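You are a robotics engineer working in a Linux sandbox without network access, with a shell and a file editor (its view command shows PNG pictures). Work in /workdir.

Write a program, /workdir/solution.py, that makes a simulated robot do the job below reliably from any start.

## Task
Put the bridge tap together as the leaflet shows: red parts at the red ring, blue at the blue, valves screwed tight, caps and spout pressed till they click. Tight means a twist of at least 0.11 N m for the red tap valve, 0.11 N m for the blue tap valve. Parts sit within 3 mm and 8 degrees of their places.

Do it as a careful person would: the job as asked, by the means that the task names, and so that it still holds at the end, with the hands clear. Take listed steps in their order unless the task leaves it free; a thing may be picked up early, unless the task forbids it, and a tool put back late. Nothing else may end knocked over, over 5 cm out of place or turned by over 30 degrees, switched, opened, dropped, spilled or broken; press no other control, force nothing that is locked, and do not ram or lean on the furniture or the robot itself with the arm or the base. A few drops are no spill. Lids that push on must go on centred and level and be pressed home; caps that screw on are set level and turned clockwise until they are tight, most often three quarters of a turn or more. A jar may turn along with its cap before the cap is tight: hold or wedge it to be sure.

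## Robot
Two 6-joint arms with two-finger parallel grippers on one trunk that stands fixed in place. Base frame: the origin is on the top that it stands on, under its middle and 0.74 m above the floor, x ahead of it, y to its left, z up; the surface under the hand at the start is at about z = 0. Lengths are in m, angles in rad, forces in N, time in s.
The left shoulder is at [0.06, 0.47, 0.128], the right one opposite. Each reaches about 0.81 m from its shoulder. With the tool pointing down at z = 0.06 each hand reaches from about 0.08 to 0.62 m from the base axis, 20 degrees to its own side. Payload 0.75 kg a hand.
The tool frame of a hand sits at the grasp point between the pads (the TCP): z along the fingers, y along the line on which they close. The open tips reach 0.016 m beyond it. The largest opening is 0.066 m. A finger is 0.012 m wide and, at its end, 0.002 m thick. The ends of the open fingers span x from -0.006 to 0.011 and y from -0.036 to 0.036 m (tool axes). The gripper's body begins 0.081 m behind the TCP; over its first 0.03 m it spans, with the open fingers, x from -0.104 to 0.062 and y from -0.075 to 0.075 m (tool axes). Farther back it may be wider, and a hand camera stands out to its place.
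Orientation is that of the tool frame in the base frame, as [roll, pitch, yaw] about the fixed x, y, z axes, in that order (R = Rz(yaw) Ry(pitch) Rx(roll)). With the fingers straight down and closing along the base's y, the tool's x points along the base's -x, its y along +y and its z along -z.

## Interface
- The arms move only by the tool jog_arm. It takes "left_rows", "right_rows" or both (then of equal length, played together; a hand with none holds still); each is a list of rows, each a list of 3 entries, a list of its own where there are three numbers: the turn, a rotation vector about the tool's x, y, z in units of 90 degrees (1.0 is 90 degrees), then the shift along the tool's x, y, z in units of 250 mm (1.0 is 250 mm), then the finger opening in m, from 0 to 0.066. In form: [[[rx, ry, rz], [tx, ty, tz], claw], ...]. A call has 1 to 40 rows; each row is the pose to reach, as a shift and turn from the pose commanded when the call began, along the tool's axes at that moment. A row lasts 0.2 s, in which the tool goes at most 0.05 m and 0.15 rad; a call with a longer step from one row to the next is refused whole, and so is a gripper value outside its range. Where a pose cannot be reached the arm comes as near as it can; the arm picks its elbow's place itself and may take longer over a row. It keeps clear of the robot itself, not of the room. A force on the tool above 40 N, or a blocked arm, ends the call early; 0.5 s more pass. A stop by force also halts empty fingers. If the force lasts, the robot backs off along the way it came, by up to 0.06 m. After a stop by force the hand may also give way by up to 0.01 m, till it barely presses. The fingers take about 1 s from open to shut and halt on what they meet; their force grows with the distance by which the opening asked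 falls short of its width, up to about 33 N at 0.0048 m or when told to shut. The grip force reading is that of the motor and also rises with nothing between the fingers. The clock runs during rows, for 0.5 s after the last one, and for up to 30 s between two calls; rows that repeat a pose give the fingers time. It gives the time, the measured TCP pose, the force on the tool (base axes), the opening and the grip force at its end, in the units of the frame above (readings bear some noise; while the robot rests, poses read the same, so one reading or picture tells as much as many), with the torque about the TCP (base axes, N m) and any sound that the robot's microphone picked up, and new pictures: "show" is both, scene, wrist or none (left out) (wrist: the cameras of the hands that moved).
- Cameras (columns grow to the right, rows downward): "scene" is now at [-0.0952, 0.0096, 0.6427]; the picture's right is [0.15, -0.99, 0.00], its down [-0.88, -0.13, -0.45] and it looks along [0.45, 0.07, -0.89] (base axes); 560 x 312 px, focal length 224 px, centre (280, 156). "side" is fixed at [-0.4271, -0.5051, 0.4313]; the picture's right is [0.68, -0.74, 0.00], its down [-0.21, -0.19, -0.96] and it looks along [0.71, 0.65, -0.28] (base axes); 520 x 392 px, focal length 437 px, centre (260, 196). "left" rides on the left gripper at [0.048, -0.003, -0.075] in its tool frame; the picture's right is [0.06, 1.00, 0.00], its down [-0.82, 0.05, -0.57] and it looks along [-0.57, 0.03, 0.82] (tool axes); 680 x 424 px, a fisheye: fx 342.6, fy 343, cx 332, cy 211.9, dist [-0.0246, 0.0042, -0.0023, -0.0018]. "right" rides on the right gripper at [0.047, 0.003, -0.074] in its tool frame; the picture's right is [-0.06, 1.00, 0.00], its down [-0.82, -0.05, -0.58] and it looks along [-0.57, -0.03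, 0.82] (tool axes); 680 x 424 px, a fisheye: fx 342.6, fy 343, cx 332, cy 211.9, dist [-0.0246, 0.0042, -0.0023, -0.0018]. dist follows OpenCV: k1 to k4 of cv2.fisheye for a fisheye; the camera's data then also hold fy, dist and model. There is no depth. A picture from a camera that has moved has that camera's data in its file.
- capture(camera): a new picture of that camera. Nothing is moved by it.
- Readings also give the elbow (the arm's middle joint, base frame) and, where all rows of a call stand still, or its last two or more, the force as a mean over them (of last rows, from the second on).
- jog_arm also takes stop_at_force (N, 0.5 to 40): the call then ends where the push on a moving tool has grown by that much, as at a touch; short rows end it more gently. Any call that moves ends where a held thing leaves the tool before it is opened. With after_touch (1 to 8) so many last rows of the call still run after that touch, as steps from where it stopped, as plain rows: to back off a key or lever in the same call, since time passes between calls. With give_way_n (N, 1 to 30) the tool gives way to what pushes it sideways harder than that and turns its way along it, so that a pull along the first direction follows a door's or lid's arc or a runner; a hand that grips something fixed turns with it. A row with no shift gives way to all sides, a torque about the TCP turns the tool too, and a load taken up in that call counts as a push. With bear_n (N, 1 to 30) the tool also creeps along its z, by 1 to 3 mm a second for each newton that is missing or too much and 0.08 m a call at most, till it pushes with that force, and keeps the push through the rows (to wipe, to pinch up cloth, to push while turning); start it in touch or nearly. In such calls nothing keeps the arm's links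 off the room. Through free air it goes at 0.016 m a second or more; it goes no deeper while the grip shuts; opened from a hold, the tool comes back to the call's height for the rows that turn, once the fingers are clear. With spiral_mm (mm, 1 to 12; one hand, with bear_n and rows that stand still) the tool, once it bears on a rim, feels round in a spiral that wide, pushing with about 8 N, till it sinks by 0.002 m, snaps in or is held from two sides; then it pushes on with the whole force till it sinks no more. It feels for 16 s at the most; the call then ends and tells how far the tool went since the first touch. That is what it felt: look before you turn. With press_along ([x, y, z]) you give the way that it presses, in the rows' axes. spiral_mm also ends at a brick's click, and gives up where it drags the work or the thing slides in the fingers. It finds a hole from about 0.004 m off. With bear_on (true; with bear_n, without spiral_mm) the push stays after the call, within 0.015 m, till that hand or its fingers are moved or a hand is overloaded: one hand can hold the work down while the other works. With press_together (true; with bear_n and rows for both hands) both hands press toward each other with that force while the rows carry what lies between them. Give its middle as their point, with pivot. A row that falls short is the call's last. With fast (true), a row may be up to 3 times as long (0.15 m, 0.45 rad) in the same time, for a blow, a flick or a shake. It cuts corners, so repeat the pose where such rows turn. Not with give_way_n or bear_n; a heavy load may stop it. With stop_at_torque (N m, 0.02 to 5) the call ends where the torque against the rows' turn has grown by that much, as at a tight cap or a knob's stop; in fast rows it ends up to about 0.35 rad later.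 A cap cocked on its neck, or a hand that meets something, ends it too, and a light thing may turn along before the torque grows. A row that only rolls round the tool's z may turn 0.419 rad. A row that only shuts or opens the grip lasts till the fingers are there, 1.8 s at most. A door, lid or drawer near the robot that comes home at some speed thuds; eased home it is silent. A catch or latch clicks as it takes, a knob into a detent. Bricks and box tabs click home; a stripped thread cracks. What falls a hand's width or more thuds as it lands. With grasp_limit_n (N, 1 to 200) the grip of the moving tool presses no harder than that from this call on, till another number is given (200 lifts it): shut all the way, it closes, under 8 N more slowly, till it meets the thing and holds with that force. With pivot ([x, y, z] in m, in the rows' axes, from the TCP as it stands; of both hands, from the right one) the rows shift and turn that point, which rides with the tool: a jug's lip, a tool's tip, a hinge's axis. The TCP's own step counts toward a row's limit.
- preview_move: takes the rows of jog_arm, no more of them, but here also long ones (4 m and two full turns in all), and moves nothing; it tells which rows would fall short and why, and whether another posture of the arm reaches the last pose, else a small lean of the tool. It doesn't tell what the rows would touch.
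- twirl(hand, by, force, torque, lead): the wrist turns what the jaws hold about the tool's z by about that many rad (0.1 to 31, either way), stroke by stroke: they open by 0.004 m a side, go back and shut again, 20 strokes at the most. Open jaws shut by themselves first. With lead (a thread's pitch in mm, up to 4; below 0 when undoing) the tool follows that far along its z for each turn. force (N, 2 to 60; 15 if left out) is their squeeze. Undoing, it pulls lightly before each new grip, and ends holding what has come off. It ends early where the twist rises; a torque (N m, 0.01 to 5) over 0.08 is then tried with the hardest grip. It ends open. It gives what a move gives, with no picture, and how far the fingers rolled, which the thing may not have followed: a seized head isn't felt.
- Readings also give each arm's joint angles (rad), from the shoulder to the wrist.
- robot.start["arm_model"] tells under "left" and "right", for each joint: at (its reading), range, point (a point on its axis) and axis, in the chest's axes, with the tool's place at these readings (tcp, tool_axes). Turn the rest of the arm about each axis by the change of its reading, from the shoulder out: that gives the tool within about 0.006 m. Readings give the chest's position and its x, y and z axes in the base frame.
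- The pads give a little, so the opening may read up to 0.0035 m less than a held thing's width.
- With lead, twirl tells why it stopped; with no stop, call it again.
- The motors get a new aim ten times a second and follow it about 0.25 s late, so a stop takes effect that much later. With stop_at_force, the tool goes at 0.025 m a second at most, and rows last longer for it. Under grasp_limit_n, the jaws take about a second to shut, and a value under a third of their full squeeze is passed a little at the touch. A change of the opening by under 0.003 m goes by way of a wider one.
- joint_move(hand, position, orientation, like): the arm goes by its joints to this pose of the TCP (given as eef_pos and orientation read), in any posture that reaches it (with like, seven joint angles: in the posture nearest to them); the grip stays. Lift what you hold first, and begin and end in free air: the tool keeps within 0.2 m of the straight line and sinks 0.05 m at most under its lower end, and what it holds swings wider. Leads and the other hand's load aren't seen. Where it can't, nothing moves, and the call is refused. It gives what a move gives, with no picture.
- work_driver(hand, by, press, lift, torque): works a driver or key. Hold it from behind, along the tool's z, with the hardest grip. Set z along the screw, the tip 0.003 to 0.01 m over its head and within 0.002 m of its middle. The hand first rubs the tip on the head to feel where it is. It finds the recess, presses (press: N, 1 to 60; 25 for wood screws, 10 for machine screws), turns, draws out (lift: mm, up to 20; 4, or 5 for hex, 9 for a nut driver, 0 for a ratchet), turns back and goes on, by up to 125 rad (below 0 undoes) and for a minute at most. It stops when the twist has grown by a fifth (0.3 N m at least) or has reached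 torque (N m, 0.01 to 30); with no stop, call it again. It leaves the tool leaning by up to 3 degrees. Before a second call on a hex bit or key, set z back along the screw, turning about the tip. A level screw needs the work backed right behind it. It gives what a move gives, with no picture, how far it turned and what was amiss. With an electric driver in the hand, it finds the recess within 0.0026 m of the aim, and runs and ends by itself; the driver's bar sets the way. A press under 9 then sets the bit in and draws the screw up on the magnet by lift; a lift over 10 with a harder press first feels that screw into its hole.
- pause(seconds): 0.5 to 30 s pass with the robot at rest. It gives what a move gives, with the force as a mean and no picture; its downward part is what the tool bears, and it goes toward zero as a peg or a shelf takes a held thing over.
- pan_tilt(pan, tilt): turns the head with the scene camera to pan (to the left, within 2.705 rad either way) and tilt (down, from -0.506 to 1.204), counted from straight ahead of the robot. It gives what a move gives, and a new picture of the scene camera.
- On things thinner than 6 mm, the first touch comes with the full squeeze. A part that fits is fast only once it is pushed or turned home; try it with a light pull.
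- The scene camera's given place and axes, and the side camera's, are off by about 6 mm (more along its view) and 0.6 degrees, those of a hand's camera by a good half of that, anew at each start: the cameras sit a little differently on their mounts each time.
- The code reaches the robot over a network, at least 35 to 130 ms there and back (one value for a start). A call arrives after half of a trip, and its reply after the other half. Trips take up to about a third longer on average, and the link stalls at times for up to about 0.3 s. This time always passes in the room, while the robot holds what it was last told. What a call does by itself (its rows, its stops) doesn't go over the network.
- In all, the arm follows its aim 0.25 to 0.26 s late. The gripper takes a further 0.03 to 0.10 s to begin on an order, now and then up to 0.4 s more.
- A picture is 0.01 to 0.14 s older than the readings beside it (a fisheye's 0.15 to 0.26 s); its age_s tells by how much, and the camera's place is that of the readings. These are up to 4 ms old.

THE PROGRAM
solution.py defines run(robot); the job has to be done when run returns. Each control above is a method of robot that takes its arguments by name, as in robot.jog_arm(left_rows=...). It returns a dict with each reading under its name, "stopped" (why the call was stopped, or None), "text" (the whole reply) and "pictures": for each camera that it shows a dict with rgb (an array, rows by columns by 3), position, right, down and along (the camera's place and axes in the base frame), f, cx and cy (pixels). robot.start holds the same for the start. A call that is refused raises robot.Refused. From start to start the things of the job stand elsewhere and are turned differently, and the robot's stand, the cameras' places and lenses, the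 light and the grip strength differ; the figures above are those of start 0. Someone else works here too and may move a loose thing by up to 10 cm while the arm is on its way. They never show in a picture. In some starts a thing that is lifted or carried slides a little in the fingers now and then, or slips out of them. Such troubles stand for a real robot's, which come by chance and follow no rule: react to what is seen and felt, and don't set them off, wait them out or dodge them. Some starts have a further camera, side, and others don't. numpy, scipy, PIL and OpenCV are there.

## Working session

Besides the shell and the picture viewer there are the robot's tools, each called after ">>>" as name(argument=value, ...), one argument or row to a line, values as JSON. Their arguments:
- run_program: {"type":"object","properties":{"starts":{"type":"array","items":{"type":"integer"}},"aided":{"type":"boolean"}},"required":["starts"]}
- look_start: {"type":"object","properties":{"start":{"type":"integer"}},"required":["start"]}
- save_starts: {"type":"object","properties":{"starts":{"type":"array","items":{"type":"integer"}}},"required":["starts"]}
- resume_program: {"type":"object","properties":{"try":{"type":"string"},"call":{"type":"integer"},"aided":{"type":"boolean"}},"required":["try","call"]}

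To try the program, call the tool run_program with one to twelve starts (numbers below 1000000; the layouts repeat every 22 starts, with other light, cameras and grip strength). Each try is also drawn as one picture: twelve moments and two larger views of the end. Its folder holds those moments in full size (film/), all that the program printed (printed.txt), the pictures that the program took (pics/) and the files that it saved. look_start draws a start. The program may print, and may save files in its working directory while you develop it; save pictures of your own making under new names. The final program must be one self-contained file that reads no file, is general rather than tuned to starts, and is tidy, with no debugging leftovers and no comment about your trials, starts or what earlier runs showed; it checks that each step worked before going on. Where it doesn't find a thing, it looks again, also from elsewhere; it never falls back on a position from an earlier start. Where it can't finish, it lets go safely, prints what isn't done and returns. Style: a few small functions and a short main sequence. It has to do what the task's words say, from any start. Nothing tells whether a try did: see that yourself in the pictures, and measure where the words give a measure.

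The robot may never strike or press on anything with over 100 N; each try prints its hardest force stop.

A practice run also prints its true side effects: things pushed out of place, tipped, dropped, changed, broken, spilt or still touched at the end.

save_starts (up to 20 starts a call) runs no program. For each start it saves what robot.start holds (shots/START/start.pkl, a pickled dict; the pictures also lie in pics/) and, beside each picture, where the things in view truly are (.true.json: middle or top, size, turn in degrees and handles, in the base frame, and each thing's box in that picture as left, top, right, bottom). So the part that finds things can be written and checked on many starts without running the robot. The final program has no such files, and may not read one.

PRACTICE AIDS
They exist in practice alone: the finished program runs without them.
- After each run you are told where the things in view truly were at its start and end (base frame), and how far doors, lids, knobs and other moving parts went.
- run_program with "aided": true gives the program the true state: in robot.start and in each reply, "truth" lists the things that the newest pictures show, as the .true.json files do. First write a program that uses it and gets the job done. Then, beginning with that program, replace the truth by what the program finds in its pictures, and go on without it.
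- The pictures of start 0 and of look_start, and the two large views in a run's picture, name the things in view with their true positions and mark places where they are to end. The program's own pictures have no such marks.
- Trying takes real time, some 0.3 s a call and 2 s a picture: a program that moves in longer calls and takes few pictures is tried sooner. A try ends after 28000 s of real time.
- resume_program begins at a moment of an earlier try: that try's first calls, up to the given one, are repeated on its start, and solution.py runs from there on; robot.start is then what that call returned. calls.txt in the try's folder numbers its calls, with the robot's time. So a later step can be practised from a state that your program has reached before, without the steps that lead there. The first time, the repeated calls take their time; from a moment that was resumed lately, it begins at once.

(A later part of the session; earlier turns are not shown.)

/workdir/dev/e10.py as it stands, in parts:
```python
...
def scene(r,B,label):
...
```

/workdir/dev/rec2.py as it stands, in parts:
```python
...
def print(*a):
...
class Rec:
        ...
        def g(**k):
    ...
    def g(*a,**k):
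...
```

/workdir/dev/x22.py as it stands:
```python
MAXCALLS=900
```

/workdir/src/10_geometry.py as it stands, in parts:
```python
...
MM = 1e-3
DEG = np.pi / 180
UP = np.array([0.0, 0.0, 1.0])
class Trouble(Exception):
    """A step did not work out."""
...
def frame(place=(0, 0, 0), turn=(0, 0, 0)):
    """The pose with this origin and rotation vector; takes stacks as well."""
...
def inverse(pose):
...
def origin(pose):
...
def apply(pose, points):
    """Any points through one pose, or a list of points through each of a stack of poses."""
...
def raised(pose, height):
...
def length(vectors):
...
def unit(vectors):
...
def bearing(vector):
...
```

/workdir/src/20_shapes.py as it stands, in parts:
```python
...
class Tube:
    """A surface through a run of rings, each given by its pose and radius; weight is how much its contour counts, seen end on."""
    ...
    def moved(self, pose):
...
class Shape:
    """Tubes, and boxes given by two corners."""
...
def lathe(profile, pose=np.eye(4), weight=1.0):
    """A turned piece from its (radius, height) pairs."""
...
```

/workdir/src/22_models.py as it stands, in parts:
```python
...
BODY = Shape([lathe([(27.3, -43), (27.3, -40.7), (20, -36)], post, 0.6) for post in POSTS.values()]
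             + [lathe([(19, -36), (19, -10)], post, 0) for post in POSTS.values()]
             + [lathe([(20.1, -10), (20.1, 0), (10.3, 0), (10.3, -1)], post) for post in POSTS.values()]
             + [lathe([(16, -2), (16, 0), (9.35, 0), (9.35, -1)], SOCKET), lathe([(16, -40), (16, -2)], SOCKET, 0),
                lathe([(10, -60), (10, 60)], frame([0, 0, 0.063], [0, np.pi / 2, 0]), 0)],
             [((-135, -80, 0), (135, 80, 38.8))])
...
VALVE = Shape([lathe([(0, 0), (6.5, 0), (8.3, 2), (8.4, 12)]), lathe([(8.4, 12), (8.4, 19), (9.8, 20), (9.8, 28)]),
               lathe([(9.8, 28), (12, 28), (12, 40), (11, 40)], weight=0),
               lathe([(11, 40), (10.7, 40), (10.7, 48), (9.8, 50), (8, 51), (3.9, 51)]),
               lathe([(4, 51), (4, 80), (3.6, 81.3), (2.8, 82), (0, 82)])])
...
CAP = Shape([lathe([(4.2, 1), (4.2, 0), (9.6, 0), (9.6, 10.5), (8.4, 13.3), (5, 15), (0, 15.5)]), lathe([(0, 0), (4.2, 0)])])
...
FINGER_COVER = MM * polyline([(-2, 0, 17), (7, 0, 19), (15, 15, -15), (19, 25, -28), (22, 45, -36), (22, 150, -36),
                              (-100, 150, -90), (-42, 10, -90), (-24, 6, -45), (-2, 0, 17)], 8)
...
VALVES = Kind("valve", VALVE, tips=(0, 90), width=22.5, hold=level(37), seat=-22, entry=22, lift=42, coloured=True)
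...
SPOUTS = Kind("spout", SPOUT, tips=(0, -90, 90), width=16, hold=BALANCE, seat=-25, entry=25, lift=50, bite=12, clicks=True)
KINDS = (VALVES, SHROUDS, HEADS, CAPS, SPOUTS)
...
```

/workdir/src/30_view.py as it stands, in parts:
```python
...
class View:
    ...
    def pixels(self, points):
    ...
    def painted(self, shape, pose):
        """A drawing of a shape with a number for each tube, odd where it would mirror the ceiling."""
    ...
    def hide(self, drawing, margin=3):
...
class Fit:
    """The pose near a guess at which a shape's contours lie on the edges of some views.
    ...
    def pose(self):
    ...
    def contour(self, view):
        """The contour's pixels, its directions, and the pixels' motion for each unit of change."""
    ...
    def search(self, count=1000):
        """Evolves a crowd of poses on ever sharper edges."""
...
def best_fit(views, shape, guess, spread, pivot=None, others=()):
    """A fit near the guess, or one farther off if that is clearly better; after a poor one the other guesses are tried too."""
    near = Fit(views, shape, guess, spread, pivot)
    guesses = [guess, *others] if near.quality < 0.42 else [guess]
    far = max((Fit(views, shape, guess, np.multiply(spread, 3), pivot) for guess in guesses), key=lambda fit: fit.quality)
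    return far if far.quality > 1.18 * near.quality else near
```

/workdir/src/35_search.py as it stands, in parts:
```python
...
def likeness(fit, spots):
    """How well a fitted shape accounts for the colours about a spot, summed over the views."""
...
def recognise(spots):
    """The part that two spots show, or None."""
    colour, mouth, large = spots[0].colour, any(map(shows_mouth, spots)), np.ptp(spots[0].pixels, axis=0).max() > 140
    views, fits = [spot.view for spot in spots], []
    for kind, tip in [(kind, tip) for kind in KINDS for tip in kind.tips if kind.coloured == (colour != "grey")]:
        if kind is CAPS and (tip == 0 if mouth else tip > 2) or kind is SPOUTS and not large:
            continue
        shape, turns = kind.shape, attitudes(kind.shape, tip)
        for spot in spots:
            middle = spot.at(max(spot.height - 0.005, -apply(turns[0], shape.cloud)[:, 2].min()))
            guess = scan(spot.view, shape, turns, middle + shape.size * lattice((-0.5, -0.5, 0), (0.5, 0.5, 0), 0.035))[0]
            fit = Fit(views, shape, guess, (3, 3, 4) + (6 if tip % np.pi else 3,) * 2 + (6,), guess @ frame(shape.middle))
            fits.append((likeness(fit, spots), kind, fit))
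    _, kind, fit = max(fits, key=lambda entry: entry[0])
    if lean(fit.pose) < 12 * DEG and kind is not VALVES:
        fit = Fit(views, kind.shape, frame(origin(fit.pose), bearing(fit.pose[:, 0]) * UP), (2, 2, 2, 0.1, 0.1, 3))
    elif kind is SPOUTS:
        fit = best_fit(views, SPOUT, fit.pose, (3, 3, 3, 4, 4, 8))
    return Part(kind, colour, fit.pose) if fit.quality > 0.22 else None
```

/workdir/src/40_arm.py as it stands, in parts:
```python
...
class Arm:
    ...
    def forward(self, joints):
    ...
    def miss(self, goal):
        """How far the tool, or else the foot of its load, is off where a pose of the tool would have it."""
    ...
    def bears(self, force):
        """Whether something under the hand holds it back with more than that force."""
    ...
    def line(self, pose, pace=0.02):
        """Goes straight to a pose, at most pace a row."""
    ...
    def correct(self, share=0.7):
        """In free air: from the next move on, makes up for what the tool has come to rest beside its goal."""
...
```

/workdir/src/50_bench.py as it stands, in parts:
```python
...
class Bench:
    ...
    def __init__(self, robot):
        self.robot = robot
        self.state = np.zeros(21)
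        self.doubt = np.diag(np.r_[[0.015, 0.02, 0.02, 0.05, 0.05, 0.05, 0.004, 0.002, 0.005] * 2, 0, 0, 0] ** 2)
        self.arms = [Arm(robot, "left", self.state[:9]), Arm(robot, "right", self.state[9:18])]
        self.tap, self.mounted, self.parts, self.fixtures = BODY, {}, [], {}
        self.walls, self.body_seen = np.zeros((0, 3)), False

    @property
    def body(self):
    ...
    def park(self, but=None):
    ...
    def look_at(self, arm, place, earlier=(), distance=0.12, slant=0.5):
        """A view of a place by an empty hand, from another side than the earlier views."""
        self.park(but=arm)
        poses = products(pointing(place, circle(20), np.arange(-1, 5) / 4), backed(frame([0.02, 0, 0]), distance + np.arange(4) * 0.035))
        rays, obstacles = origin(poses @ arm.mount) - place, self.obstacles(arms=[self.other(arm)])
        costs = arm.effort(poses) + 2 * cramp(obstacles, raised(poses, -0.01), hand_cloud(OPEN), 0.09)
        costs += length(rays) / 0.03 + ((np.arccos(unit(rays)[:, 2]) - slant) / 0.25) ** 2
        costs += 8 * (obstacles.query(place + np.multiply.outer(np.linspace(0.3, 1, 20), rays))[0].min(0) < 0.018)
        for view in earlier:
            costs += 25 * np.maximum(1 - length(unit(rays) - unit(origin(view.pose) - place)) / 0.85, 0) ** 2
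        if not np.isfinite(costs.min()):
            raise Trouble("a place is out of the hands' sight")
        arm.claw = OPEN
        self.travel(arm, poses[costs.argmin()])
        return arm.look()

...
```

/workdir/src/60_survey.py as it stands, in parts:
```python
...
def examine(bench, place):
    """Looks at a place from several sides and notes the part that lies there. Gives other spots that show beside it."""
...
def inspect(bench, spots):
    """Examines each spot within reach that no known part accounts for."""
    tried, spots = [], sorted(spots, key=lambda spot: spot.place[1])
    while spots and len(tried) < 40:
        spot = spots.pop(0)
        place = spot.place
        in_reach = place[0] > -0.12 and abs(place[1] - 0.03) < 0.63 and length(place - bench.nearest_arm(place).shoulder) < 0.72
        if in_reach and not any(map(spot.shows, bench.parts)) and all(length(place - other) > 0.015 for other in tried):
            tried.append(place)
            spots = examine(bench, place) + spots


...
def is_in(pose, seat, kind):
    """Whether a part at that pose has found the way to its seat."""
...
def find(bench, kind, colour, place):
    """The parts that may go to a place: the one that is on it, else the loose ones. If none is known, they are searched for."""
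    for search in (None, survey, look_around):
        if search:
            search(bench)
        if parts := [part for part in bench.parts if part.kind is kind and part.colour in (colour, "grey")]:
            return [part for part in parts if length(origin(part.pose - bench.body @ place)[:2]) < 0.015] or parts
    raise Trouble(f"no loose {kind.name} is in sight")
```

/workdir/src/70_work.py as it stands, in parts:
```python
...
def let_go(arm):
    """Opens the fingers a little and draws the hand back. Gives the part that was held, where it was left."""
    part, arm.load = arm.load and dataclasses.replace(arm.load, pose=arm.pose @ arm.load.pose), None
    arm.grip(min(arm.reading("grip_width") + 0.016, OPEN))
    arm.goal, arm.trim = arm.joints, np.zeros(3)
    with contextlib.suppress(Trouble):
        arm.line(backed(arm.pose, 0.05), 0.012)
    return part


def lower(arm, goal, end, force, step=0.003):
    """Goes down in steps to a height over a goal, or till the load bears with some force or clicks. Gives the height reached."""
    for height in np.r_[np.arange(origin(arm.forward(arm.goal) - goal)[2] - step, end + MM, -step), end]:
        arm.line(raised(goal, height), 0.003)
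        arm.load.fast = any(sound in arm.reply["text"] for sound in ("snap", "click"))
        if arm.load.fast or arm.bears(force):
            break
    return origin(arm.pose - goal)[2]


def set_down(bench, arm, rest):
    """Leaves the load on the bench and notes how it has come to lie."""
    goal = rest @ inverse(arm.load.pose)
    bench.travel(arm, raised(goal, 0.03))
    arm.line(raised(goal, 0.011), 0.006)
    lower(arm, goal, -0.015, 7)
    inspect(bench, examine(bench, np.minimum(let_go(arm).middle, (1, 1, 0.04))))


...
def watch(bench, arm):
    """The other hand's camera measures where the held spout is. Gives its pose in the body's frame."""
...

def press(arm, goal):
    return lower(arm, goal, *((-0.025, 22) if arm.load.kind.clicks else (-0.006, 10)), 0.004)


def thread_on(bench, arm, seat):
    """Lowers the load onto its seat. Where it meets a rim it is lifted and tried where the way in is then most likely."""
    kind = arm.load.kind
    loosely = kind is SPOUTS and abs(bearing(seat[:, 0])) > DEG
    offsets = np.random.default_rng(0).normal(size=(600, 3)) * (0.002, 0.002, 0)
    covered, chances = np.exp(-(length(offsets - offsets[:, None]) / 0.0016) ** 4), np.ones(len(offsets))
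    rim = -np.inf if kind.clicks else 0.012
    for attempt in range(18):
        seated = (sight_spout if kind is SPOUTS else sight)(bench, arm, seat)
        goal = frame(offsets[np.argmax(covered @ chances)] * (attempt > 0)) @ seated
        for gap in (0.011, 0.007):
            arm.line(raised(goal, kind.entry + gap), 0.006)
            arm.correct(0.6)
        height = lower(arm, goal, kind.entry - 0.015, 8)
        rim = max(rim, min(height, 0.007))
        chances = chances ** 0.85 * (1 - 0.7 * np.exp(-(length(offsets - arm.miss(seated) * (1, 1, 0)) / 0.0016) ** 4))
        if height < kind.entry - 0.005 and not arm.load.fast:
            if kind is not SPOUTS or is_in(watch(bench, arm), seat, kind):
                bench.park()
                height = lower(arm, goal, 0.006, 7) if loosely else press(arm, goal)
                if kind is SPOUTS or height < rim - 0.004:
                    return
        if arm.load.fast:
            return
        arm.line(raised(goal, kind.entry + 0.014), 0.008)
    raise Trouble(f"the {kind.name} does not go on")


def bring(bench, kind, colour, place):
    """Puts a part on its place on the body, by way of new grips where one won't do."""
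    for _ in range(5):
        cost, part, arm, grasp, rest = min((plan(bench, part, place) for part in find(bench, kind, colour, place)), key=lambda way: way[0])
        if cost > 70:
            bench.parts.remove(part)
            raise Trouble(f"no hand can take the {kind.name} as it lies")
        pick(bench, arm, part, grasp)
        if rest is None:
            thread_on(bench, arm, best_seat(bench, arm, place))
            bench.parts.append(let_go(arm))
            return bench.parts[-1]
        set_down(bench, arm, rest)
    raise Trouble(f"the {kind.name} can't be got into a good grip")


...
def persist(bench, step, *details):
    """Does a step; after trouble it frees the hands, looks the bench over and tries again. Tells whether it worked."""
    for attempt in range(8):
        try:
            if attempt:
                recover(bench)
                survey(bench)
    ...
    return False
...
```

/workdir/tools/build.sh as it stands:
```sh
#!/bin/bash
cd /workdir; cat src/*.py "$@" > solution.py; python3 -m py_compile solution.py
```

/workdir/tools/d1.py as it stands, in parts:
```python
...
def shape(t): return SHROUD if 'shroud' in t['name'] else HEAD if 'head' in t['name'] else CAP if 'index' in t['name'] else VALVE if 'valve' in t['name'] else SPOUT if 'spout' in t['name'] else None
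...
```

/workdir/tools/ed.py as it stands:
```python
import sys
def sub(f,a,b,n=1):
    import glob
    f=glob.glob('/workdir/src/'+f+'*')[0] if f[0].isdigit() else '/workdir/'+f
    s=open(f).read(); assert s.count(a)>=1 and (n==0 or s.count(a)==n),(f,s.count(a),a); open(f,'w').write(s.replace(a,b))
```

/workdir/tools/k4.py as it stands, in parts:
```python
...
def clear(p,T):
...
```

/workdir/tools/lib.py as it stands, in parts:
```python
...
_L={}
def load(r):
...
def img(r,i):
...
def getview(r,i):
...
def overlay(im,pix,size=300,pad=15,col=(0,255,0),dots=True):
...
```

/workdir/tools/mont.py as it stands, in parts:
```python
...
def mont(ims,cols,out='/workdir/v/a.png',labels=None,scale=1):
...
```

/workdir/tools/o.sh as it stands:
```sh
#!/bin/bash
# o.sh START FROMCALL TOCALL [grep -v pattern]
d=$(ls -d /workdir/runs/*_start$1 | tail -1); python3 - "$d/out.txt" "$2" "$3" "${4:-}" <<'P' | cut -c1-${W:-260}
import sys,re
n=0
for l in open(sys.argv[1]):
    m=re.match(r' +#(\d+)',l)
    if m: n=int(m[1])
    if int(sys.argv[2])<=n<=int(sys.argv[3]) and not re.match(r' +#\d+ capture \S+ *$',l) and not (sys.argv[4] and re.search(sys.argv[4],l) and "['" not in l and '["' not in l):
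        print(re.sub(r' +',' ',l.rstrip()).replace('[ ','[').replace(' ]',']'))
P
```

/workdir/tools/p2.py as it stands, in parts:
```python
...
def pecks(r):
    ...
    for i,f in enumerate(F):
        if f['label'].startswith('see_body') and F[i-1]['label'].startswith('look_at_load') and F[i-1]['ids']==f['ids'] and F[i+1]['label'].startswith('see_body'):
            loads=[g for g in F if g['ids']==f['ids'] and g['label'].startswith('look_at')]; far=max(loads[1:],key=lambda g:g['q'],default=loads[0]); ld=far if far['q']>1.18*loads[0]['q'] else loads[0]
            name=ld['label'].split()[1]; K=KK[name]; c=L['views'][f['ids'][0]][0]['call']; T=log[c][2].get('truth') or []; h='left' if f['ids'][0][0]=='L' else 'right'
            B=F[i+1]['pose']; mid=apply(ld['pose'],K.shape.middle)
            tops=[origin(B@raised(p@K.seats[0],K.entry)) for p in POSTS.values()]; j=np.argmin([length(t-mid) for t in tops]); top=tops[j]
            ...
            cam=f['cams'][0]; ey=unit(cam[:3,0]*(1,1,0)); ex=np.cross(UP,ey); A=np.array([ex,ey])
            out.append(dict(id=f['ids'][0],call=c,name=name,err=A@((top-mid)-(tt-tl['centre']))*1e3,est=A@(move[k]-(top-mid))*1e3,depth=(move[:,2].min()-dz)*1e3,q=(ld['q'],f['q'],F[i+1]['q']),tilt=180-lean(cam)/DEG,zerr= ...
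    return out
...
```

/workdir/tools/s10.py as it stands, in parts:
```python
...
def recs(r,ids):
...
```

View /workdir/v/a.png

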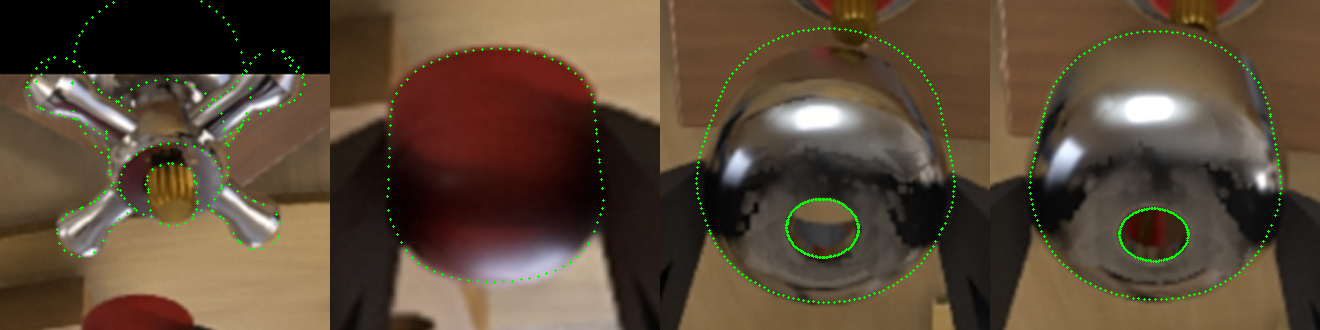

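```bash
cd /workdir/tools; export OMP_NUM_THREADS=1; W=150 ./o.sh 92 551 553; python3 - <<'E'
from p2 import *
import collections
R=collections.defaultdict(list)
for d in sorted(glob.glob('/workdir/runs/02[2-9]*')):
    r=d.split('/')[-1]
    try: P=pecks(r)
    except Exception as e: continue
    last=None
    for p in P:
        if last is None or p['name']!=last['name'] or p['call']-last['call']>22: R[p['name']].append((r,p))
        last=p
for n,L in R.items():
    E=np.array([[*p['err'],p['zerr'],*p['est']] for r,p in L]); print(n,len(L),'mean',E.mean(0),'sd',E.std(0))
    print('   ',*['%s:%s %.1f z%.1f t%.0f|'%(r[1:3]+'/'+r[9:],p['id'],p['err'][0],p['zerr'],p['tilt']) for r,p in L if abs(p['err'][0])>1.7])
E
```

```text
 #551 t1096 r 4 [330.1 47.8 172.7] lag [1.6 0.1 -2.7] F [-9.3 -15.8 -4.7] Tz -0.03 w17.4
 fit look_at_load CAP R37 q0.74 [331.3 52.1 152.1] lean 0.3@-93 yaw -48.9 chg [0. 0. -0.] [-0. -0.1 0.] TRUE d[-4.7 11. -0.2] yaw -113.0 tilt 2 z 0.15
 fit look_at_load CAP R37 q0.74 [331.3 52.1 152.1] lean 0.5@-81 yaw -48.9 chg [0.1 -0. -0.1] [-0.1 -0.2 0.1] TRUE d[-4.7 10.9 -0.2] yaw -113.0 tilt 2 
 fit see_body tap R37 q0.35 [267.6 -15.4 1.6] lean 0.1@33 yaw -138.3 chg [-7.4 1.5 1.4] [-0.1 0. 0.6]
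 fit see_body tap R37 q0.36 [267.5 -15.2 1.6] lean 0.2@24 yaw -138.2 chg [-0.3 0.1 -0.] [-0. 0. 0.1]
 #553 t1099 r 4 [324.1 30.9 173.2] lag [1. 0.1 -1.6] F [10.3 17.7 2.7] Tz 0.0 w17.4
VALVE 26 mean [ 1.75 -0.01  0.9  -0.5  -0.23] sd [0.91 1.   5.89 1.05 0.98]
    27/75:L22 2.2 z-0.3 t57| 27/75:L25 2.2 z-0.8 t46| 28/80:L33 1.8 z-0.8 t37| 28/82:L53 1.8 z-0.3 t59| 28/82:L56 4.3 z2.1 t47| 28/83:L25 3.3 z-2.6 t37| 28/83:L32 2.0 z-1.9 t38| 28/85:L26 2.0 z0.0 t48| 29/104:L22 3.0 z-2.3 t53| 29/104:L25 1.8 z0.8 t46| 29/90:L25 2.2 z-0.8 t57| 29/92:L22 2.3 z-1.0 t57| 29/92:L25 2.5 z0.1 t56| 29/95:L29 1.8 z0.6 t57|
SHROUD 24 mean [ 0.21 -0.16  1.77 -0.75 -0.12] sd [1.12 0.56 1.07 1.29 0.93]
    29/104:L28 1.8 z0.1 t56| 29/104:L34 -3.7 z5.6 t44| 29/90:L33 2.1 z0.6 t56|
HEAD 23 mean [ 0.04 -0.45  1.96  0.15  0.05] sd [0.91 0.68 1.02 1.08 0.97]
    29/104:L52 1.8 z2.5 t43|
CAP 22 mean [ 1.51 -0.3  -1.   -0.24  0.28] sd [0.92 0.61 0.83 0.73 0.79]
    27/75:R22 2.4 z-1.8 t56| 28/82:R43 2.5 z-1.1 t45| 28/82:R48 2.2 z-2.1 t46| 28/83:L61 2.1 z-1.5 t46| 28/83:L66 2.2 z-2.2 t56| 28/85:R20 2.6 z0.4 t86| 29/92:R23 3.4 z-1.9 t65| 29/93:R28 1.9 z-1.1 t54| 29/95:R22 2.5 z-1.4 t45|
```

```bash
cd /workdir/tools; export OMP_NUM_THREADS=1; cat > p3.py <<'E'
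from p2 import *
import collections
# re-fit first pecks with variants
def cases():
    for d in sorted(glob.glob('/workdir/runs/02[7-9]*')+glob.glob('/workdir/runs/03*')):
        r=d.split('/')[-1]; last=None; L=load(r)
        for p in pecks(r):
            if last is None or p['name']!=last['name'] or p['call']-last['call']>22:
                S=L['keep']['check'][max(k for k in L['keep']['check'] if k<=p['call'])]; K={k.name:k for k in KINDS}
                tap=Shape(BODY.tubes+[t.moved(q[2]) for c,q in S['mounted'] for t in K[q[0]].shape.tubes],BODY.boxes)
                F=[f for f in L['fits'] if f['ids']==[p['id']]]; v=getview(r,p['id']); h='left' if p['id'][0]=='L' else 'right'
                v.tool=v.pose@inverse(L['keep']['mount'][h=='right']); w=L['log'][p['call']-1][2][h+'_grip_width']
                for side in (1,-1):
                    c=v.pixels(apply(v.tool,(FINGER_COVER+(0,w/2,0))*(1,side,1))); v.hide(cv2.fillPoly(np.zeros(v.free.shape,np.uint8),[c.astype(np.int32)],1))
                yield r,p,v,tap,F
            last=p
        _L.clear()
from lib import _L
if __name__=='__main__':
  R=collections.defaultdict(list)
  for r,p,v,tap,F in cases():
    K=KK[p['name']]; v.hide(v.painted(K.shape,F[0]['pose'])); w=F[-2]; spot=inverse(w['guess'])@w['pivot']; ey=unit(v.pose[:3,0]*(1,1,0)); A=np.array([np.cross(UP,ey),ey,-UP])
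    near=Shape([t for t in tap.tubes if length(origin(t.poses[-1])-origin(spot))<.036])
    e=lambda P:np.r_[p['err'],p['zerr']]+A@origin((P-F[-1]['pose'])@spot)*1e3
    for i,s1 in enumerate([(2.5,2.5,1.5,.5,.5,1),(4,4,1,.5,.5,1),(4,4,.5,.3,.3,1)]):
        a=Fit([v],tap,w['guess'],s1,w['pivot']); R[(p['name'],i,-1)].append(e(a.pose))
        for j,s2 in enumerate([(1,1,.7,.3,.3,.3),(1,1,.2,.1,.1,.1)]): R[(p['name'],i,j)].append(e(Fit([v],near,a.pose,s2,a.pose@spot).pose))
  for k in sorted(R):
    E=np.array(R[k]); m=np.median(E,0); print(*k,len(E),'med',m.round(1),'mad',abs(E-m).clip(0,4).mean(0))
E
time python3 p3.py
```

```text
CAP 0 -1 22 med [ 1.5 -0.2 -1.1] mad [0.73 0.52 0.72]
CAP 0 0 22 med [ 1.5 -0.1 -1.1] mad [0.74 0.5  0.73]
CAP 0 1 22 med [ 1.4 -0.1 -1.1] mad [0.75 0.5  0.72]
CAP 1 -1 22 med [ 1.6 -0.2 -0.9] mad [0.66 0.48 0.75]
CAP 1 0 22 med [ 1.6 -0.1 -0.9] mad [0.71 0.49 0.75]
CAP 1 1 22 med [ 1.5 -0.1 -0.9] mad [0.71 0.5  0.75]
CAP 2 -1 22 med [ 1.7 -0.2 -1. ] mad [0.68 0.48 0.82]
CAP 2 0 22 med [ 1.7 -0.2 -0.9] mad [0.72 0.49 0.8 ]
CAP 2 1 22 med [ 1.6 -0.2 -1. ] mad [0.73 0.49 0.82]
HEAD 0 -1 23 med [ 0.2 -0.4  1.8] mad [0.54 0.53 0.6 ]
HEAD 0 0 23 med [-0.2 -0.5  1.7] mad [0.74 0.5  0.7 ]
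HEAD 0 1 23 med [-0.2 -0.5  1.8] mad [0.77 0.49 0.61]
HEAD 1 -1 23 med [ 0.2 -0.4  1.7] mad [0.53 0.5  0.5 ]
HEAD 1 0 23 med [-0.2 -0.5  1.6] mad [0.72 0.48 0.61]
HEAD 1 1 23 med [-0.  -0.5  1.7] mad [0.74 0.48 0.51]
HEAD 2 -1 23 med [ 0.3 -0.4  1.5] mad [0.55 0.51 0.5 ]
HEAD 2 0 23 med [-0.  -0.6  1.5] mad [0.68 0.49 0.57]
HEAD 2 1 23 med [ 0.1 -0.6  1.5] mad [0.71 0.5  0.51]
SHROUD 0 -1 24 med [ 0.2 -0.2  1.5] mad [0.8  0.47 0.75]
SHROUD 0 0 24 med [ 0.1 -0.1  1.6] mad [0.77 0.44 0.73]
SHROUD 0 1 24 med [ 0.1 -0.1  1.5] mad [0.81 0.42 0.74]
SHROUD 1 -1 24 med [ 0.3 -0.1  1.3] mad [0.82 0.47 0.73]
SHROUD 1 0 24 med [ 0.2 -0.1  1.4] mad [0.81 0.43 0.7 ]
SHROUD 1 1 24 med [ 0.1 -0.2  1.3] mad [0.84 0.43 0.73]
SHROUD 2 -1 24 med [ 0.2 -0.2  1.2] mad [0.8  0.5  0.78]
SHROUD 2 0 24 med [ 0.2 -0.2  1.3] mad [0.81 0.44 0.75]
SHROUD 2 1 24 med [ 0.1 -0.2  1.2] mad [0.83 0.45 0.78]
VALVE 0 -1 26 med [ 1.7 -0.3 -0.3] mad [0.66 0.79 1.06]
VALVE 0 0 26 med [ 1.8 -0.3 -0.3] mad [0.66 0.78 1.11]
VALVE 0 1 26 med [ 1.7 -0.3 -0.3] mad [0.68 0.77 1.06]
VALVE 1 -1 26 med [ 1.7 -0.3 -0.3] mad [0.72 0.8  1.  ]
VALVE 1 0 26 med [ 1.8 -0.3 -0.4] mad [0.73 0.8  1.08]
VALVE 1 1 26 med [ 1.7 -0.3 -0.4] mad [0.71 0.81 1.  ]
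VALVE 2 -1 26 med [ 1.7 -0.3 -0.3] mad [0.76 0.83 0.98]
VALVE 2 0 26 med [ 1.8 -0.3 -0.5] mad [0.75 0.81 1.04]
VALVE 2 1 26 med [ 1.8 -0.3 -0.4] mad [0.74 0.81 0.97]
real	1m31.633s
user	1m44.690s
sys	0m3.298s
```

```bash
cd /workdir/tools; export OMP_NUM_THREADS=1; python3 - <<'E'
import json,glob
T={}
for f in glob.glob('/workdir/shots/[1-3]/pics/*scene.true.json'):
    for t in json.load(open(f))['things']:
        if 'size' in t: T[t['name']]=t['size']
print(T)
E
cat > p4.py <<'E'
from p3 import *
R=collections.defaultdict(list)
def scaled(S,a,b): return Shape([Tube(frame(origin(t.poses)*(0,0,b-1))@t.poses,t.radii*a,t.weight) for t in S.tubes])
for r,p,v,tap,F in cases():
    if p['name'] not in('CAP','VALVE'): continue
    K=KK[p['name']]; f=F[0]; ey=unit(v.pose[:3,0]*(1,1,0)); A=np.array([np.cross(UP,ey),ey,-UP])
    if F[1]['q']>1.18*f['q']: continue
    for a,b in ((1,1),(.98,1),(.98,.98),(.96,1),(.96,.97),(.98,1.03)):
        S=scaled(K.shape,a,b); g=Fit([v],S,f['pose'],(2,.7,2.5,1,2.5,2),f['pivot']); g=Fit([v],S,g.pose,(1,.5,1,.7,1.5,1),f['pivot'])
        R[(p['name'],a,b)].append([*(np.r_[p['err'],p['zerr']]-A@(apply(g.pose,S.middle)-apply(f['pose'],K.shape.middle))*1e3),g.quality*10,np.degrees(A[0]@g.pose[:3,2])])
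for k in sorted(R):
    E=np.array(R[k]); m=np.median(E,0); print(*k,len(E),'med',m.round(2),'mad',abs(E-m).clip(0,4).mean(0))
E
python3 p4.py
```

```text
{'bridge tap body': [0.27, 0.16, 0.094], 'valve shroud': [0.038, 0.036, 0.026], 'cross head': [0.058, 0.058, 0.02], 'red tap valve': [0.022, 0.025, 0.082], 'red index cap': [0.019, 0.019, 0.015], 'blue tap valve': [0.022, 0.025, 0.082], 'blue index cap': [0.019, 0.019, 0.015], 'swan neck spout': [0.028, 0.135, 0.176], 'bridge tap parts board': [0.25, 0.3, 0.1], 'bridge tap leaflet': [0.42, 0.193, 0.265]}
CAP 0.96 0.97 22 med [-0.18 -0.17  1.49  8.31 -0.64] mad [0.74 0.48 0.75 0.65 0.7 ]
CAP 0.96 1 22 med [-0.07 -0.19  0.98  8.3  -0.75] mad [0.7  0.48 0.79 0.62 0.53]
CAP 0.98 0.98 22 med [ 0.35 -0.18  0.39  8.47 -0.29] mad [0.7  0.49 0.72 0.59 0.52]
CAP 0.98 1 22 med [ 0.52 -0.18  0.24  8.32 -0.33] mad [0.73 0.49 0.8  0.56 0.37]
CAP 0.98 1.03 22 med [ 0.93 -0.15 -0.22  8.21 -0.43] mad [0.77 0.49 0.9  0.58 0.41]
CAP 1 1 22 med [ 1.16 -0.14 -0.8   8.49  0.05] mad [0.77 0.5  0.81 0.55 0.33]
VALVE 0.96 0.97 26 med [-0.46 -0.31  2.06  5.87 -0.15] mad [0.77 0.81 0.9  0.46 0.63]
VALVE 0.96 1 26 med [ 0.2  -0.33  1.1   6.12  0.72] mad [0.64 0.82 0.96 0.49 0.6 ]
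VALVE 0.98 0.98 26 med [ 0.53 -0.29  0.91  5.98 -0.36] mad [0.64 0.78 1.06 0.51 0.69]
VALVE 0.98 1 26 med [ 0.87 -0.32  0.55  6.04  0.18] mad [0.7  0.81 1.03 0.44 0.59]
VALVE 0.98 1.03 26 med [ 1.67 -0.36 -0.42  6.05  1.04] mad [0.88 0.82 0.99 0.48 0.67]
VALVE 1 1 26 med [ 1.79 -0.31 -0.29  5.96 -0.33] mad [0.61 0.77 1.2  0.51 0.71]
```

```bash
cd /workdir/tools; export OMP_NUM_THREADS=1; python3 - <<'E'
from ed import sub
sub('22','''VALVE = Shape([lathe([(0, 0), (6.5, 0), (8.3, 2), (8.4, 12)]), lathe([(8.4, 12), (8.4, 19), (9.8, 20), (9.8, 28)]),
               lathe([(9.8, 28), (12, 28), (12, 40), (11, 40)], weight=0),
               lathe([(11, 40), (10.7, 40), (10.7, 48), (9.8, 50), (8, 51), (3.9, 51)]),
               lathe([(4, 51), (4, 80), (3.6, 81.3), (2.8, 82), (0, 82)])])''','''VALVE = Shape([lathe([(0, 0), (6.3, 0), (8.1, 2), (8.2, 12)]), lathe([(8.2, 12), (8.2, 19), (9.6, 20), (9.6, 28)]),
               lathe([(9.6, 28), (12, 28), (12, 40), (11, 40)], weight=0),
               lathe([(11, 40), (10.4, 40), (10.4, 48), (9.6, 50), (7.8, 51), (3.8, 51)]),
               lathe([(3.9, 51), (3.9, 80), (3.5, 81.3), (2.7, 82), (0, 82)])])''')
sub('22','(9.6, 0), (9.6, 10.5), (8.4, 13.3), (5, 15), (0, 15.5)]','(9.4, 0), (9.4, 10.3), (8.2, 13), (4.9, 14.7), (0, 15.2)]')
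sub('22','entry=8, lift=23','entry=9, lift=23')
sub('70','''    """The body's pose as a view has it, most exactly about a spot on it."""
    whole = Fit([view], bench.tap, bench.body, (2.5, 2.5, 1.5, 0.5, 0.5, 1), bench.body @ spot)
    if whole.quality < 0.22:''','''    """The body's pose as a view of a spot on it has it."""
    fit = Fit([view], bench.tap, bench.body, (4, 4, 1, 0.5, 0.5, 1), bench.body @ spot)
    if fit.quality < 0.22:''')
sub('70','''    near = Shape([tube for tube in bench.tap.tubes if length(origin(tube.poses[-1]) - origin(spot)) < 0.036])
    return Fit([view], near, whole.pose, (1, 1, 0.7, 0.3, 0.3, 0.3), whole.pose @ spot).pose
''','''    return fit.pose
''')
E
python3 - <<'E'
from s10 import *
import re
r='029_start94'; ids=['L20','L21']; S=recs(r,ids); F=[]; import lib
l0=lib.likeness
def lk(f,s): e=l0(f,s); F.append((e,f)); return e
lib.likeness=lk; recognise(S); ims=[]
for sh in (CAP,VALVE):
    e,f=max([x for x in F if x[1].shape is sh],key=lambda x:x[0]); print(e,f.quality)
    ims+=[overlay(img(r,i),f.contour(v)[0],300,30 if sh is CAP else 5) for i,v in zip(ids,f.views)]
mont(ims,4,scale=1)
# margins of all recognitions
out=[]
for d in sorted(glob.glob('/workdir/runs/02[2-9]*')):
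    for l in open(d+'/out.txt'):
        if 'RECOG' in l:
            c=re.findall(r'\|(\w+) (\d+) q([\d.]+) e(\d+)',l); t=re.search(r'TRUE d\[(.*?)\]',l); ok=bool(t) and np.abs(np.array(t[1].split(),float)).max()<20
            o=[x for x in c if x[0]!=c[0][0]]; out.append((ok,c[0][0],int(c[0][3]),float(c[0][2]),o and (o[0][0],round(int(o[0][3])/max(int(c[0][3]),1),2)),d[-11:],'None' in l))
print('true: lowest e',sorted(x[2] for x in out if x[0])[:8],'lowest q',sorted(x[3] for x in out if x[0])[:6]); print('false: e',sorted([x[2] for x in out if not x[0] and not x[6]])[::-1][:14])
print([(x[1][0],x[4][0][0],x[4][1]) for x in out if x[0] and x[4] and x[4][1]>.65])
E
```

```text
3112.927242190751 0.6608687139111243
3377.693541735755 0.5206114432022297
true: lowest e [240, 248, 268, 287, 304, 307, 311, 311] lowest q [0.31, 0.31, 0.32, 0.33, 0.33, 0.33]
false: e [2783, 749, 156, 30, 21, 17, 5]
[('V', 'C', 0.77), ('V', 'C', 0.66), ('V', 'C', 0.78), ('H', 'S', 0.8), ('V', 'C', 0.76), ('V', 'C', 0.72), ('V', 'C', 0.66), ('V', 'C', 0.73), ('V', 'C', 0.69)]
```

View /workdir/v/a.png

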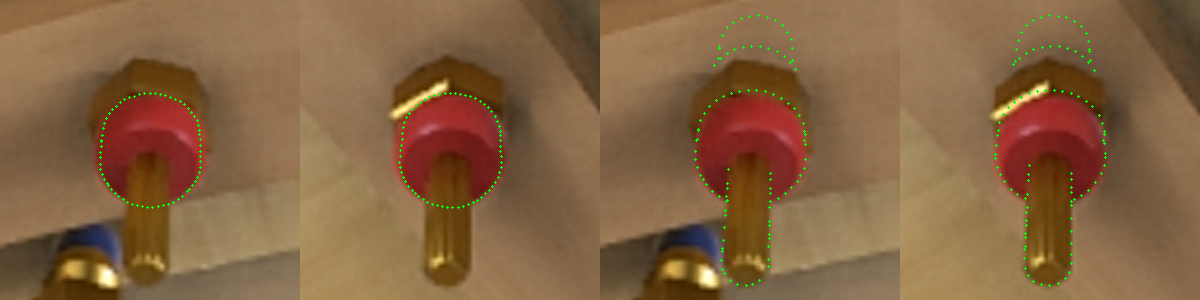

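```bash
cd /workdir/tools; export OMP_NUM_THREADS=1; python3 - <<'E'
import numpy as np
L=lambda v:np.linalg.norm(v,axis=-1)
for sd,forget,k,rad in ((2,.85,.7,1.6),(2,1,.7,1.6),(2.5,.95,.8,1.8),(2,.97,.85,1.8),(2.5,1,.8,1.6),(3,.97,.8,1.8),(2.5,.97,.9,2)):
    O=np.random.default_rng(0).normal(size=(600,2))*sd; C=np.exp(-(L(O-O[:,None])/rad)**4); out=[]
    for d in (1,2,3,4,5):
        rng=np.random.default_rng(1); N=[]
        for t in range(300):
            a=rng.uniform(0,6.3); T=d*np.array([np.cos(a),np.sin(a)]); ch=np.ones(600)
            for n in range(14):
                g=O[np.argmax(C@ch)]*(n>0)+rng.normal(size=2)*.9
                if L(g+rng.normal(size=2)*.6-T)<1.8: break
                ch=ch**forget*(1-k*np.exp(-(L(O-g)/rad)**4))
            else: n=20
            N.append(n+1)
        out.append('%.1f/%.2f'%(np.mean(N),np.mean(np.array(N)>14)))
    print(sd,forget,k,rad,*out)
E
```

```text
2 0.85 0.7 1.6 1.8/0.00 2.8/0.00 6.7/0.08 13.7/0.45 19.3/0.86
2 1 0.7 1.6 1.7/0.00 2.9/0.01 6.0/0.03 12.1/0.32 17.9/0.73
2.5 0.95 0.8 1.8 1.9/0.00 3.1/0.01 6.1/0.05 10.5/0.22 16.2/0.61
2 0.97 0.85 1.8 1.9/0.00 3.1/0.00 5.6/0.03 10.2/0.20 16.6/0.62
2.5 1 0.8 1.6 1.9/0.00 3.5/0.02 5.7/0.03 9.7/0.16 16.5/0.61
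3 0.97 0.8 1.8 2.5/0.03 3.6/0.02 5.3/0.04 9.3/0.14 14.4/0.45
2.5 0.97 0.9 2 2.4/0.02 3.3/0.01 6.0/0.06 9.0/0.12 13.5/0.38
```

```bash
cd /workdir/tools; export OMP_NUM_THREADS=1; python3 - <<'E'
from ed import sub
import re
s=open('/workdir/src/70_work.py').read()
a=s.index('def lower('); b=s.index('def set_down(')
s=s[:a]+'''def lower(arm, goal, end, force, step=0.003):
    """Goes down in steps to a height over a goal, or till the load bears with some force or clicks.

    Gives how far off the goal the load has landed.
    """
    landing = arm.miss(goal)
    for height in np.r_[np.arange(origin(arm.forward(arm.goal) - goal)[2] - step, end + MM, -step), end]:
        arm.line(raised(goal, height), 0.003)
        landing = arm.miss(goal) if arm.miss(goal)[2] < landing[2] - MM else landing
        arm.load.fast = any(sound in arm.reply["text"] for sound in ("snap", "click"))
        if arm.load.fast or arm.bears(force):
            break
    return np.r_[landing[:2], arm.miss(goal)[2]]


'''+s[b:]
a=s.index('def press('); b=s.index('def bring(')
s=s[:a]+'''def press(arm, goal):
    """Presses the load home. Gives the height over the goal at which it stays."""
    return lower(arm, goal, *((-0.025, 22) if arm.load.kind.clicks else (-0.006, 10)), 0.004)[2]


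def catch(misses):
    """The chance that a part goes in when it lands so far beside its seat."""
    return np.exp(-(length(misses[..., :2]) / 0.0018) ** 4)


def thread_on(bench, arm, seat):
    """Lowers the load onto its seat. Where it meets a rim it is lifted and tried where the way in is then most likely."""
    kind = arm.load.kind
    loosely = kind is SPOUTS and abs(bearing(seat[:, 0])) > DEG
    offsets = bench.random.normal(size=(600, 3)) * (0.0025, 0.0025, 0)
    chances, rim = np.ones(len(offsets)), -np.inf if kind.clicks else 0.012
    for attempt in range(14):
        offset = offsets[np.argmax(catch(offsets - offsets[:, None]) @ chances)] * (attempt > 0)
        goal = frame(offset) @ (sight_spout if kind is SPOUTS else sight)(bench, arm, seat)
        for gap in (0.011, 0.007):
            arm.line(raised(goal, kind.entry + gap), 0.006)
            arm.correct(0.6)
        landing = offset + lower(arm, goal, kind.entry - 0.015, 8)
        chances, rim = chances ** 0.97 * (1 - 0.85 * catch(offsets - landing)), max(rim, min(landing[2], 0.007))
        if landing[2] < kind.entry - 0.005 and not arm.load.fast and (kind is not SPOUTS or is_in(watch(bench, arm), seat, kind)):
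            bench.park()
            height = lower(arm, goal, 0.006, 7)[2] if loosely else press(arm, goal)
            if kind is SPOUTS or height < rim - 0.004:
                return
        if arm.load.fast:
            return
        arm.line(raised(goal, kind.entry + 0.014), 0.008)
    raise Trouble(f"the {kind.name} does not go on")


'''+s[b:]
open('/workdir/src/70_work.py','w').write(s)
sub('50','''        self.walls, self.body_seen = np.zeros((0, 3)), False
''','''        self.walls, self.body_seen = np.zeros((0, 3)), False
        self.random, self.failures = np.random.default_rng(0), 0
''')
sub('50','''        """A view of a place by an empty hand, from another side than the earlier views."""''','''        """A view of a place by an empty hand, from another side than the earlier views; after failures the choice varies."""''')
sub('50','''        for view in earlier:
''','''        costs += 2 * min(self.failures, 3) * self.random.random(len(poses))
        for view in earlier:
''')
sub('70','''    for attempt in range(8):
        try:
            if attempt:
''','''    for bench.failures in range(8):
        try:
            if bench.failures:
''')
sub('30','''    far = max((Fit(views, shape, guess, np.multiply(spread, 3), pivot) for guess in guesses), key=lambda fit: fit.quality)
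    return far if far.quality > 1.18 * near.quality else near
''','''    far = max((Fit(views, shape, guess, np.multiply(spread, 3), pivot) for guess in guesses), key=lambda fit: fit.quality)
    return far if far.quality > near.quality * (1 if strained else 1.18) else near
''')
sub('30','''    guesses = [guess, *others] if near.quality < 0.42 else [guess]
''','''    strained = length(near.change) > 3.5
    guesses = [guess, *others] if strained or near.quality < 0.42 else [guess]
''')
sub('35','''            fits.append((likeness(fit, spots), kind, fit))
    _, kind, fit = max''','''            favour = 1.4 if kind is VALVES else 1  # its collar alone looks much like a cap
            fits.append((favour * likeness(fit, spots), kind, fit))
    score, kind, fit = max''')
sub('35','if fit.quality > 0.22 else None','if fit.quality > 0.22 and score > 80 else None')
sub('60','''            spots = examine(bench, place) + spots
''','''            with contextlib.suppress(Trouble):
                spots = examine(bench, place) + spots
''')
sub('60','''    raise Trouble(f"no loose {kind.name} is in sight")''','''    bench.parts = [part for part in bench.parts if part.kind.coloured != kind.coloured]  # it may have been taken for one of these
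    raise Trouble(f"no loose {kind.name} is in sight")''')
E
W=420 ./o.sh 94 255 257; W=190 ./o.sh 104 498 516 'views_of|measure'
```

```text
 #255 t633 r 15 [318.7 -470.5 303.3] lag [0.6 -0.1 0.5] F [-5.2 0.1 -5.1] Tz 0.01 w65.9
 #256 t638 l 24 [-75.6 82.8 205.6] lag [1.7 8.2 74.2] F [5.4 11. -5.3] Tz -0.01 w65.9 ["left hand out of reach, approached as far as the arm can: row 20 (row 20: the arm would meet the robot's body; short by 0.009 m and 0.017 rad)"]
 #257 t639 joint l 0 [-75.4 83.1 205.4] lag [0.2 0.3 -0.1] F [1.9 4.3 -4.] Tz -0.05 w65.9
 #498 t1073 l 23 [312.7 468.6 310.7] lag [-3.2 -1.3 2.3] F [6.2 -0.5 3.3] Tz 0.0 w65.9
 #499 t1076 r 11 [356.2 -289.3 82.3] lag [-0.6 -1.2 0.9] F [1.5 1. 4.3] Tz -0.06 w37.1
 fit take_hold CAP R21 q0.59 [368.8 -280.5 9.9] lean 0.1@-165 yaw -0.9 chg [4.8 3.5 -1.2] [0. -0.1 -0.] TRUE d[7.9 7.5 0.7] yaw -145.0 tilt 0 z 0.009
 #501 t1078 r 5 [364.6 -283.8 55.8] lag [-0.7 -1.4 0.2] F [1.3 0.5 5.] Tz 0.01 w37.1
 #502 t1079 r 6 [370. -280.2 31.5] lag [0.9 0.1 0.5] F [2. 1.3 4.6] Tz -0.11 w37.1
 #503 t1081 r 1 [369.1 -280.5 29.9] lag [0. -0.2 -1.1] F [-2.6 -0.6 1.7] Tz 0.09 w0.0
PRINT Trouble: the fingers did not close well on the cap.
== recover
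 #504 t1082 r 1 [368.9 -280.4 29.8] lag [-0.2 -0.1 -1.2] F [0.4 1.3 2.9] Tz 0.02 w16.0
 #505 t1084 r 8 [363.5 -283.8 79.5] lag [2.1 0.6 0.4] F [2.2 0.9 -6.7] Tz -0.03 w16.0
== survey
 #506 t1087 r 12 [317.5 -468.7 300.6] lag [-1.6 1.1 4.7] F [-5.7 -0.7 -7.8] Tz 0.01 w16.0
 #507 pan_tilt S2
== examine
 #508 t1101 r 10 [278.9 -320.2 132.3] lag [-1. -0.2 1.] F [0.3 1.6 5.] Tz -0.03 w65.9
 #510 t1106 r 18 [343.9 -272.8 130.7] lag [-0.3 0.5 -0.6] F [-8. -7. -2.4] Tz 0.09 w65.9
 RECOG R22 R23 blue h18 cap [333.9 -322.6 10.4] lean 0.0@134 yaw 0.1 q0.53 TRUE d[6. 6.4 1.1] yaw -146.0 tilt 0 z 0.009 |CAP 1 q0.55 e6331 |CAP 1 q0.55 e6308 |CAP 85 q0.51 e3619 |CAP 87 q0.5
== install blue cap @511
 PLAN cost 1.8 right False cpu 1
== take_hold right cap [333.9 -322.6 10.4] lean 0.0@134 yaw 0.1 grasp z20 az75 tilt10
 #512 t1116 r 28 [337.4 -309.6 81.1] lag [0.1 0.2 1.3] F [8.5 6.4 -1.6] Tz 0.0 w37.1
 fit take_hold CAP R24 q0.74 [334. -321. 9.3] lean 0.1@-117 yaw 0.1 chg [0.1 1.6 -1.1] [0.1 -0. 0.] TRUE d[6. 7.9 0.] yaw -146.0 tilt 0 z 0.009
 #514 t1118 r 5 [337. -311.7 53.9] lag [0.8 0.7 -0.1] F [1.3 1.2 5.] Tz -0.1 w37.1
 #515 t1120 r 6 [335.3 -316.3 30.4] lag [0.2 0.3 1.] F [0.8 2.6 5.1] Tz -0.14 w37.1
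 #516 t1121 r 1 [335.3 -316.9 28.9] lag [0.2 -0.3 -0.6] F [2.9 2. 6.7] Tz -0.11 w17.9
```

```bash
cd /workdir/tools; python3 - <<'E'
from ed import sub
sub('tools/p2.py'," and F[i+1]['label'].startswith('see_body'):",":")
sub('tools/p2.py',"B=F[i+1]['pose']","B=f['pose']")
sub('tools/p2.py',",F[i+1]['q'])",",0)")
E
cd /workdir; tools/build.sh dev/rec2.py dev/x22.py
```

```text
(no output)
```

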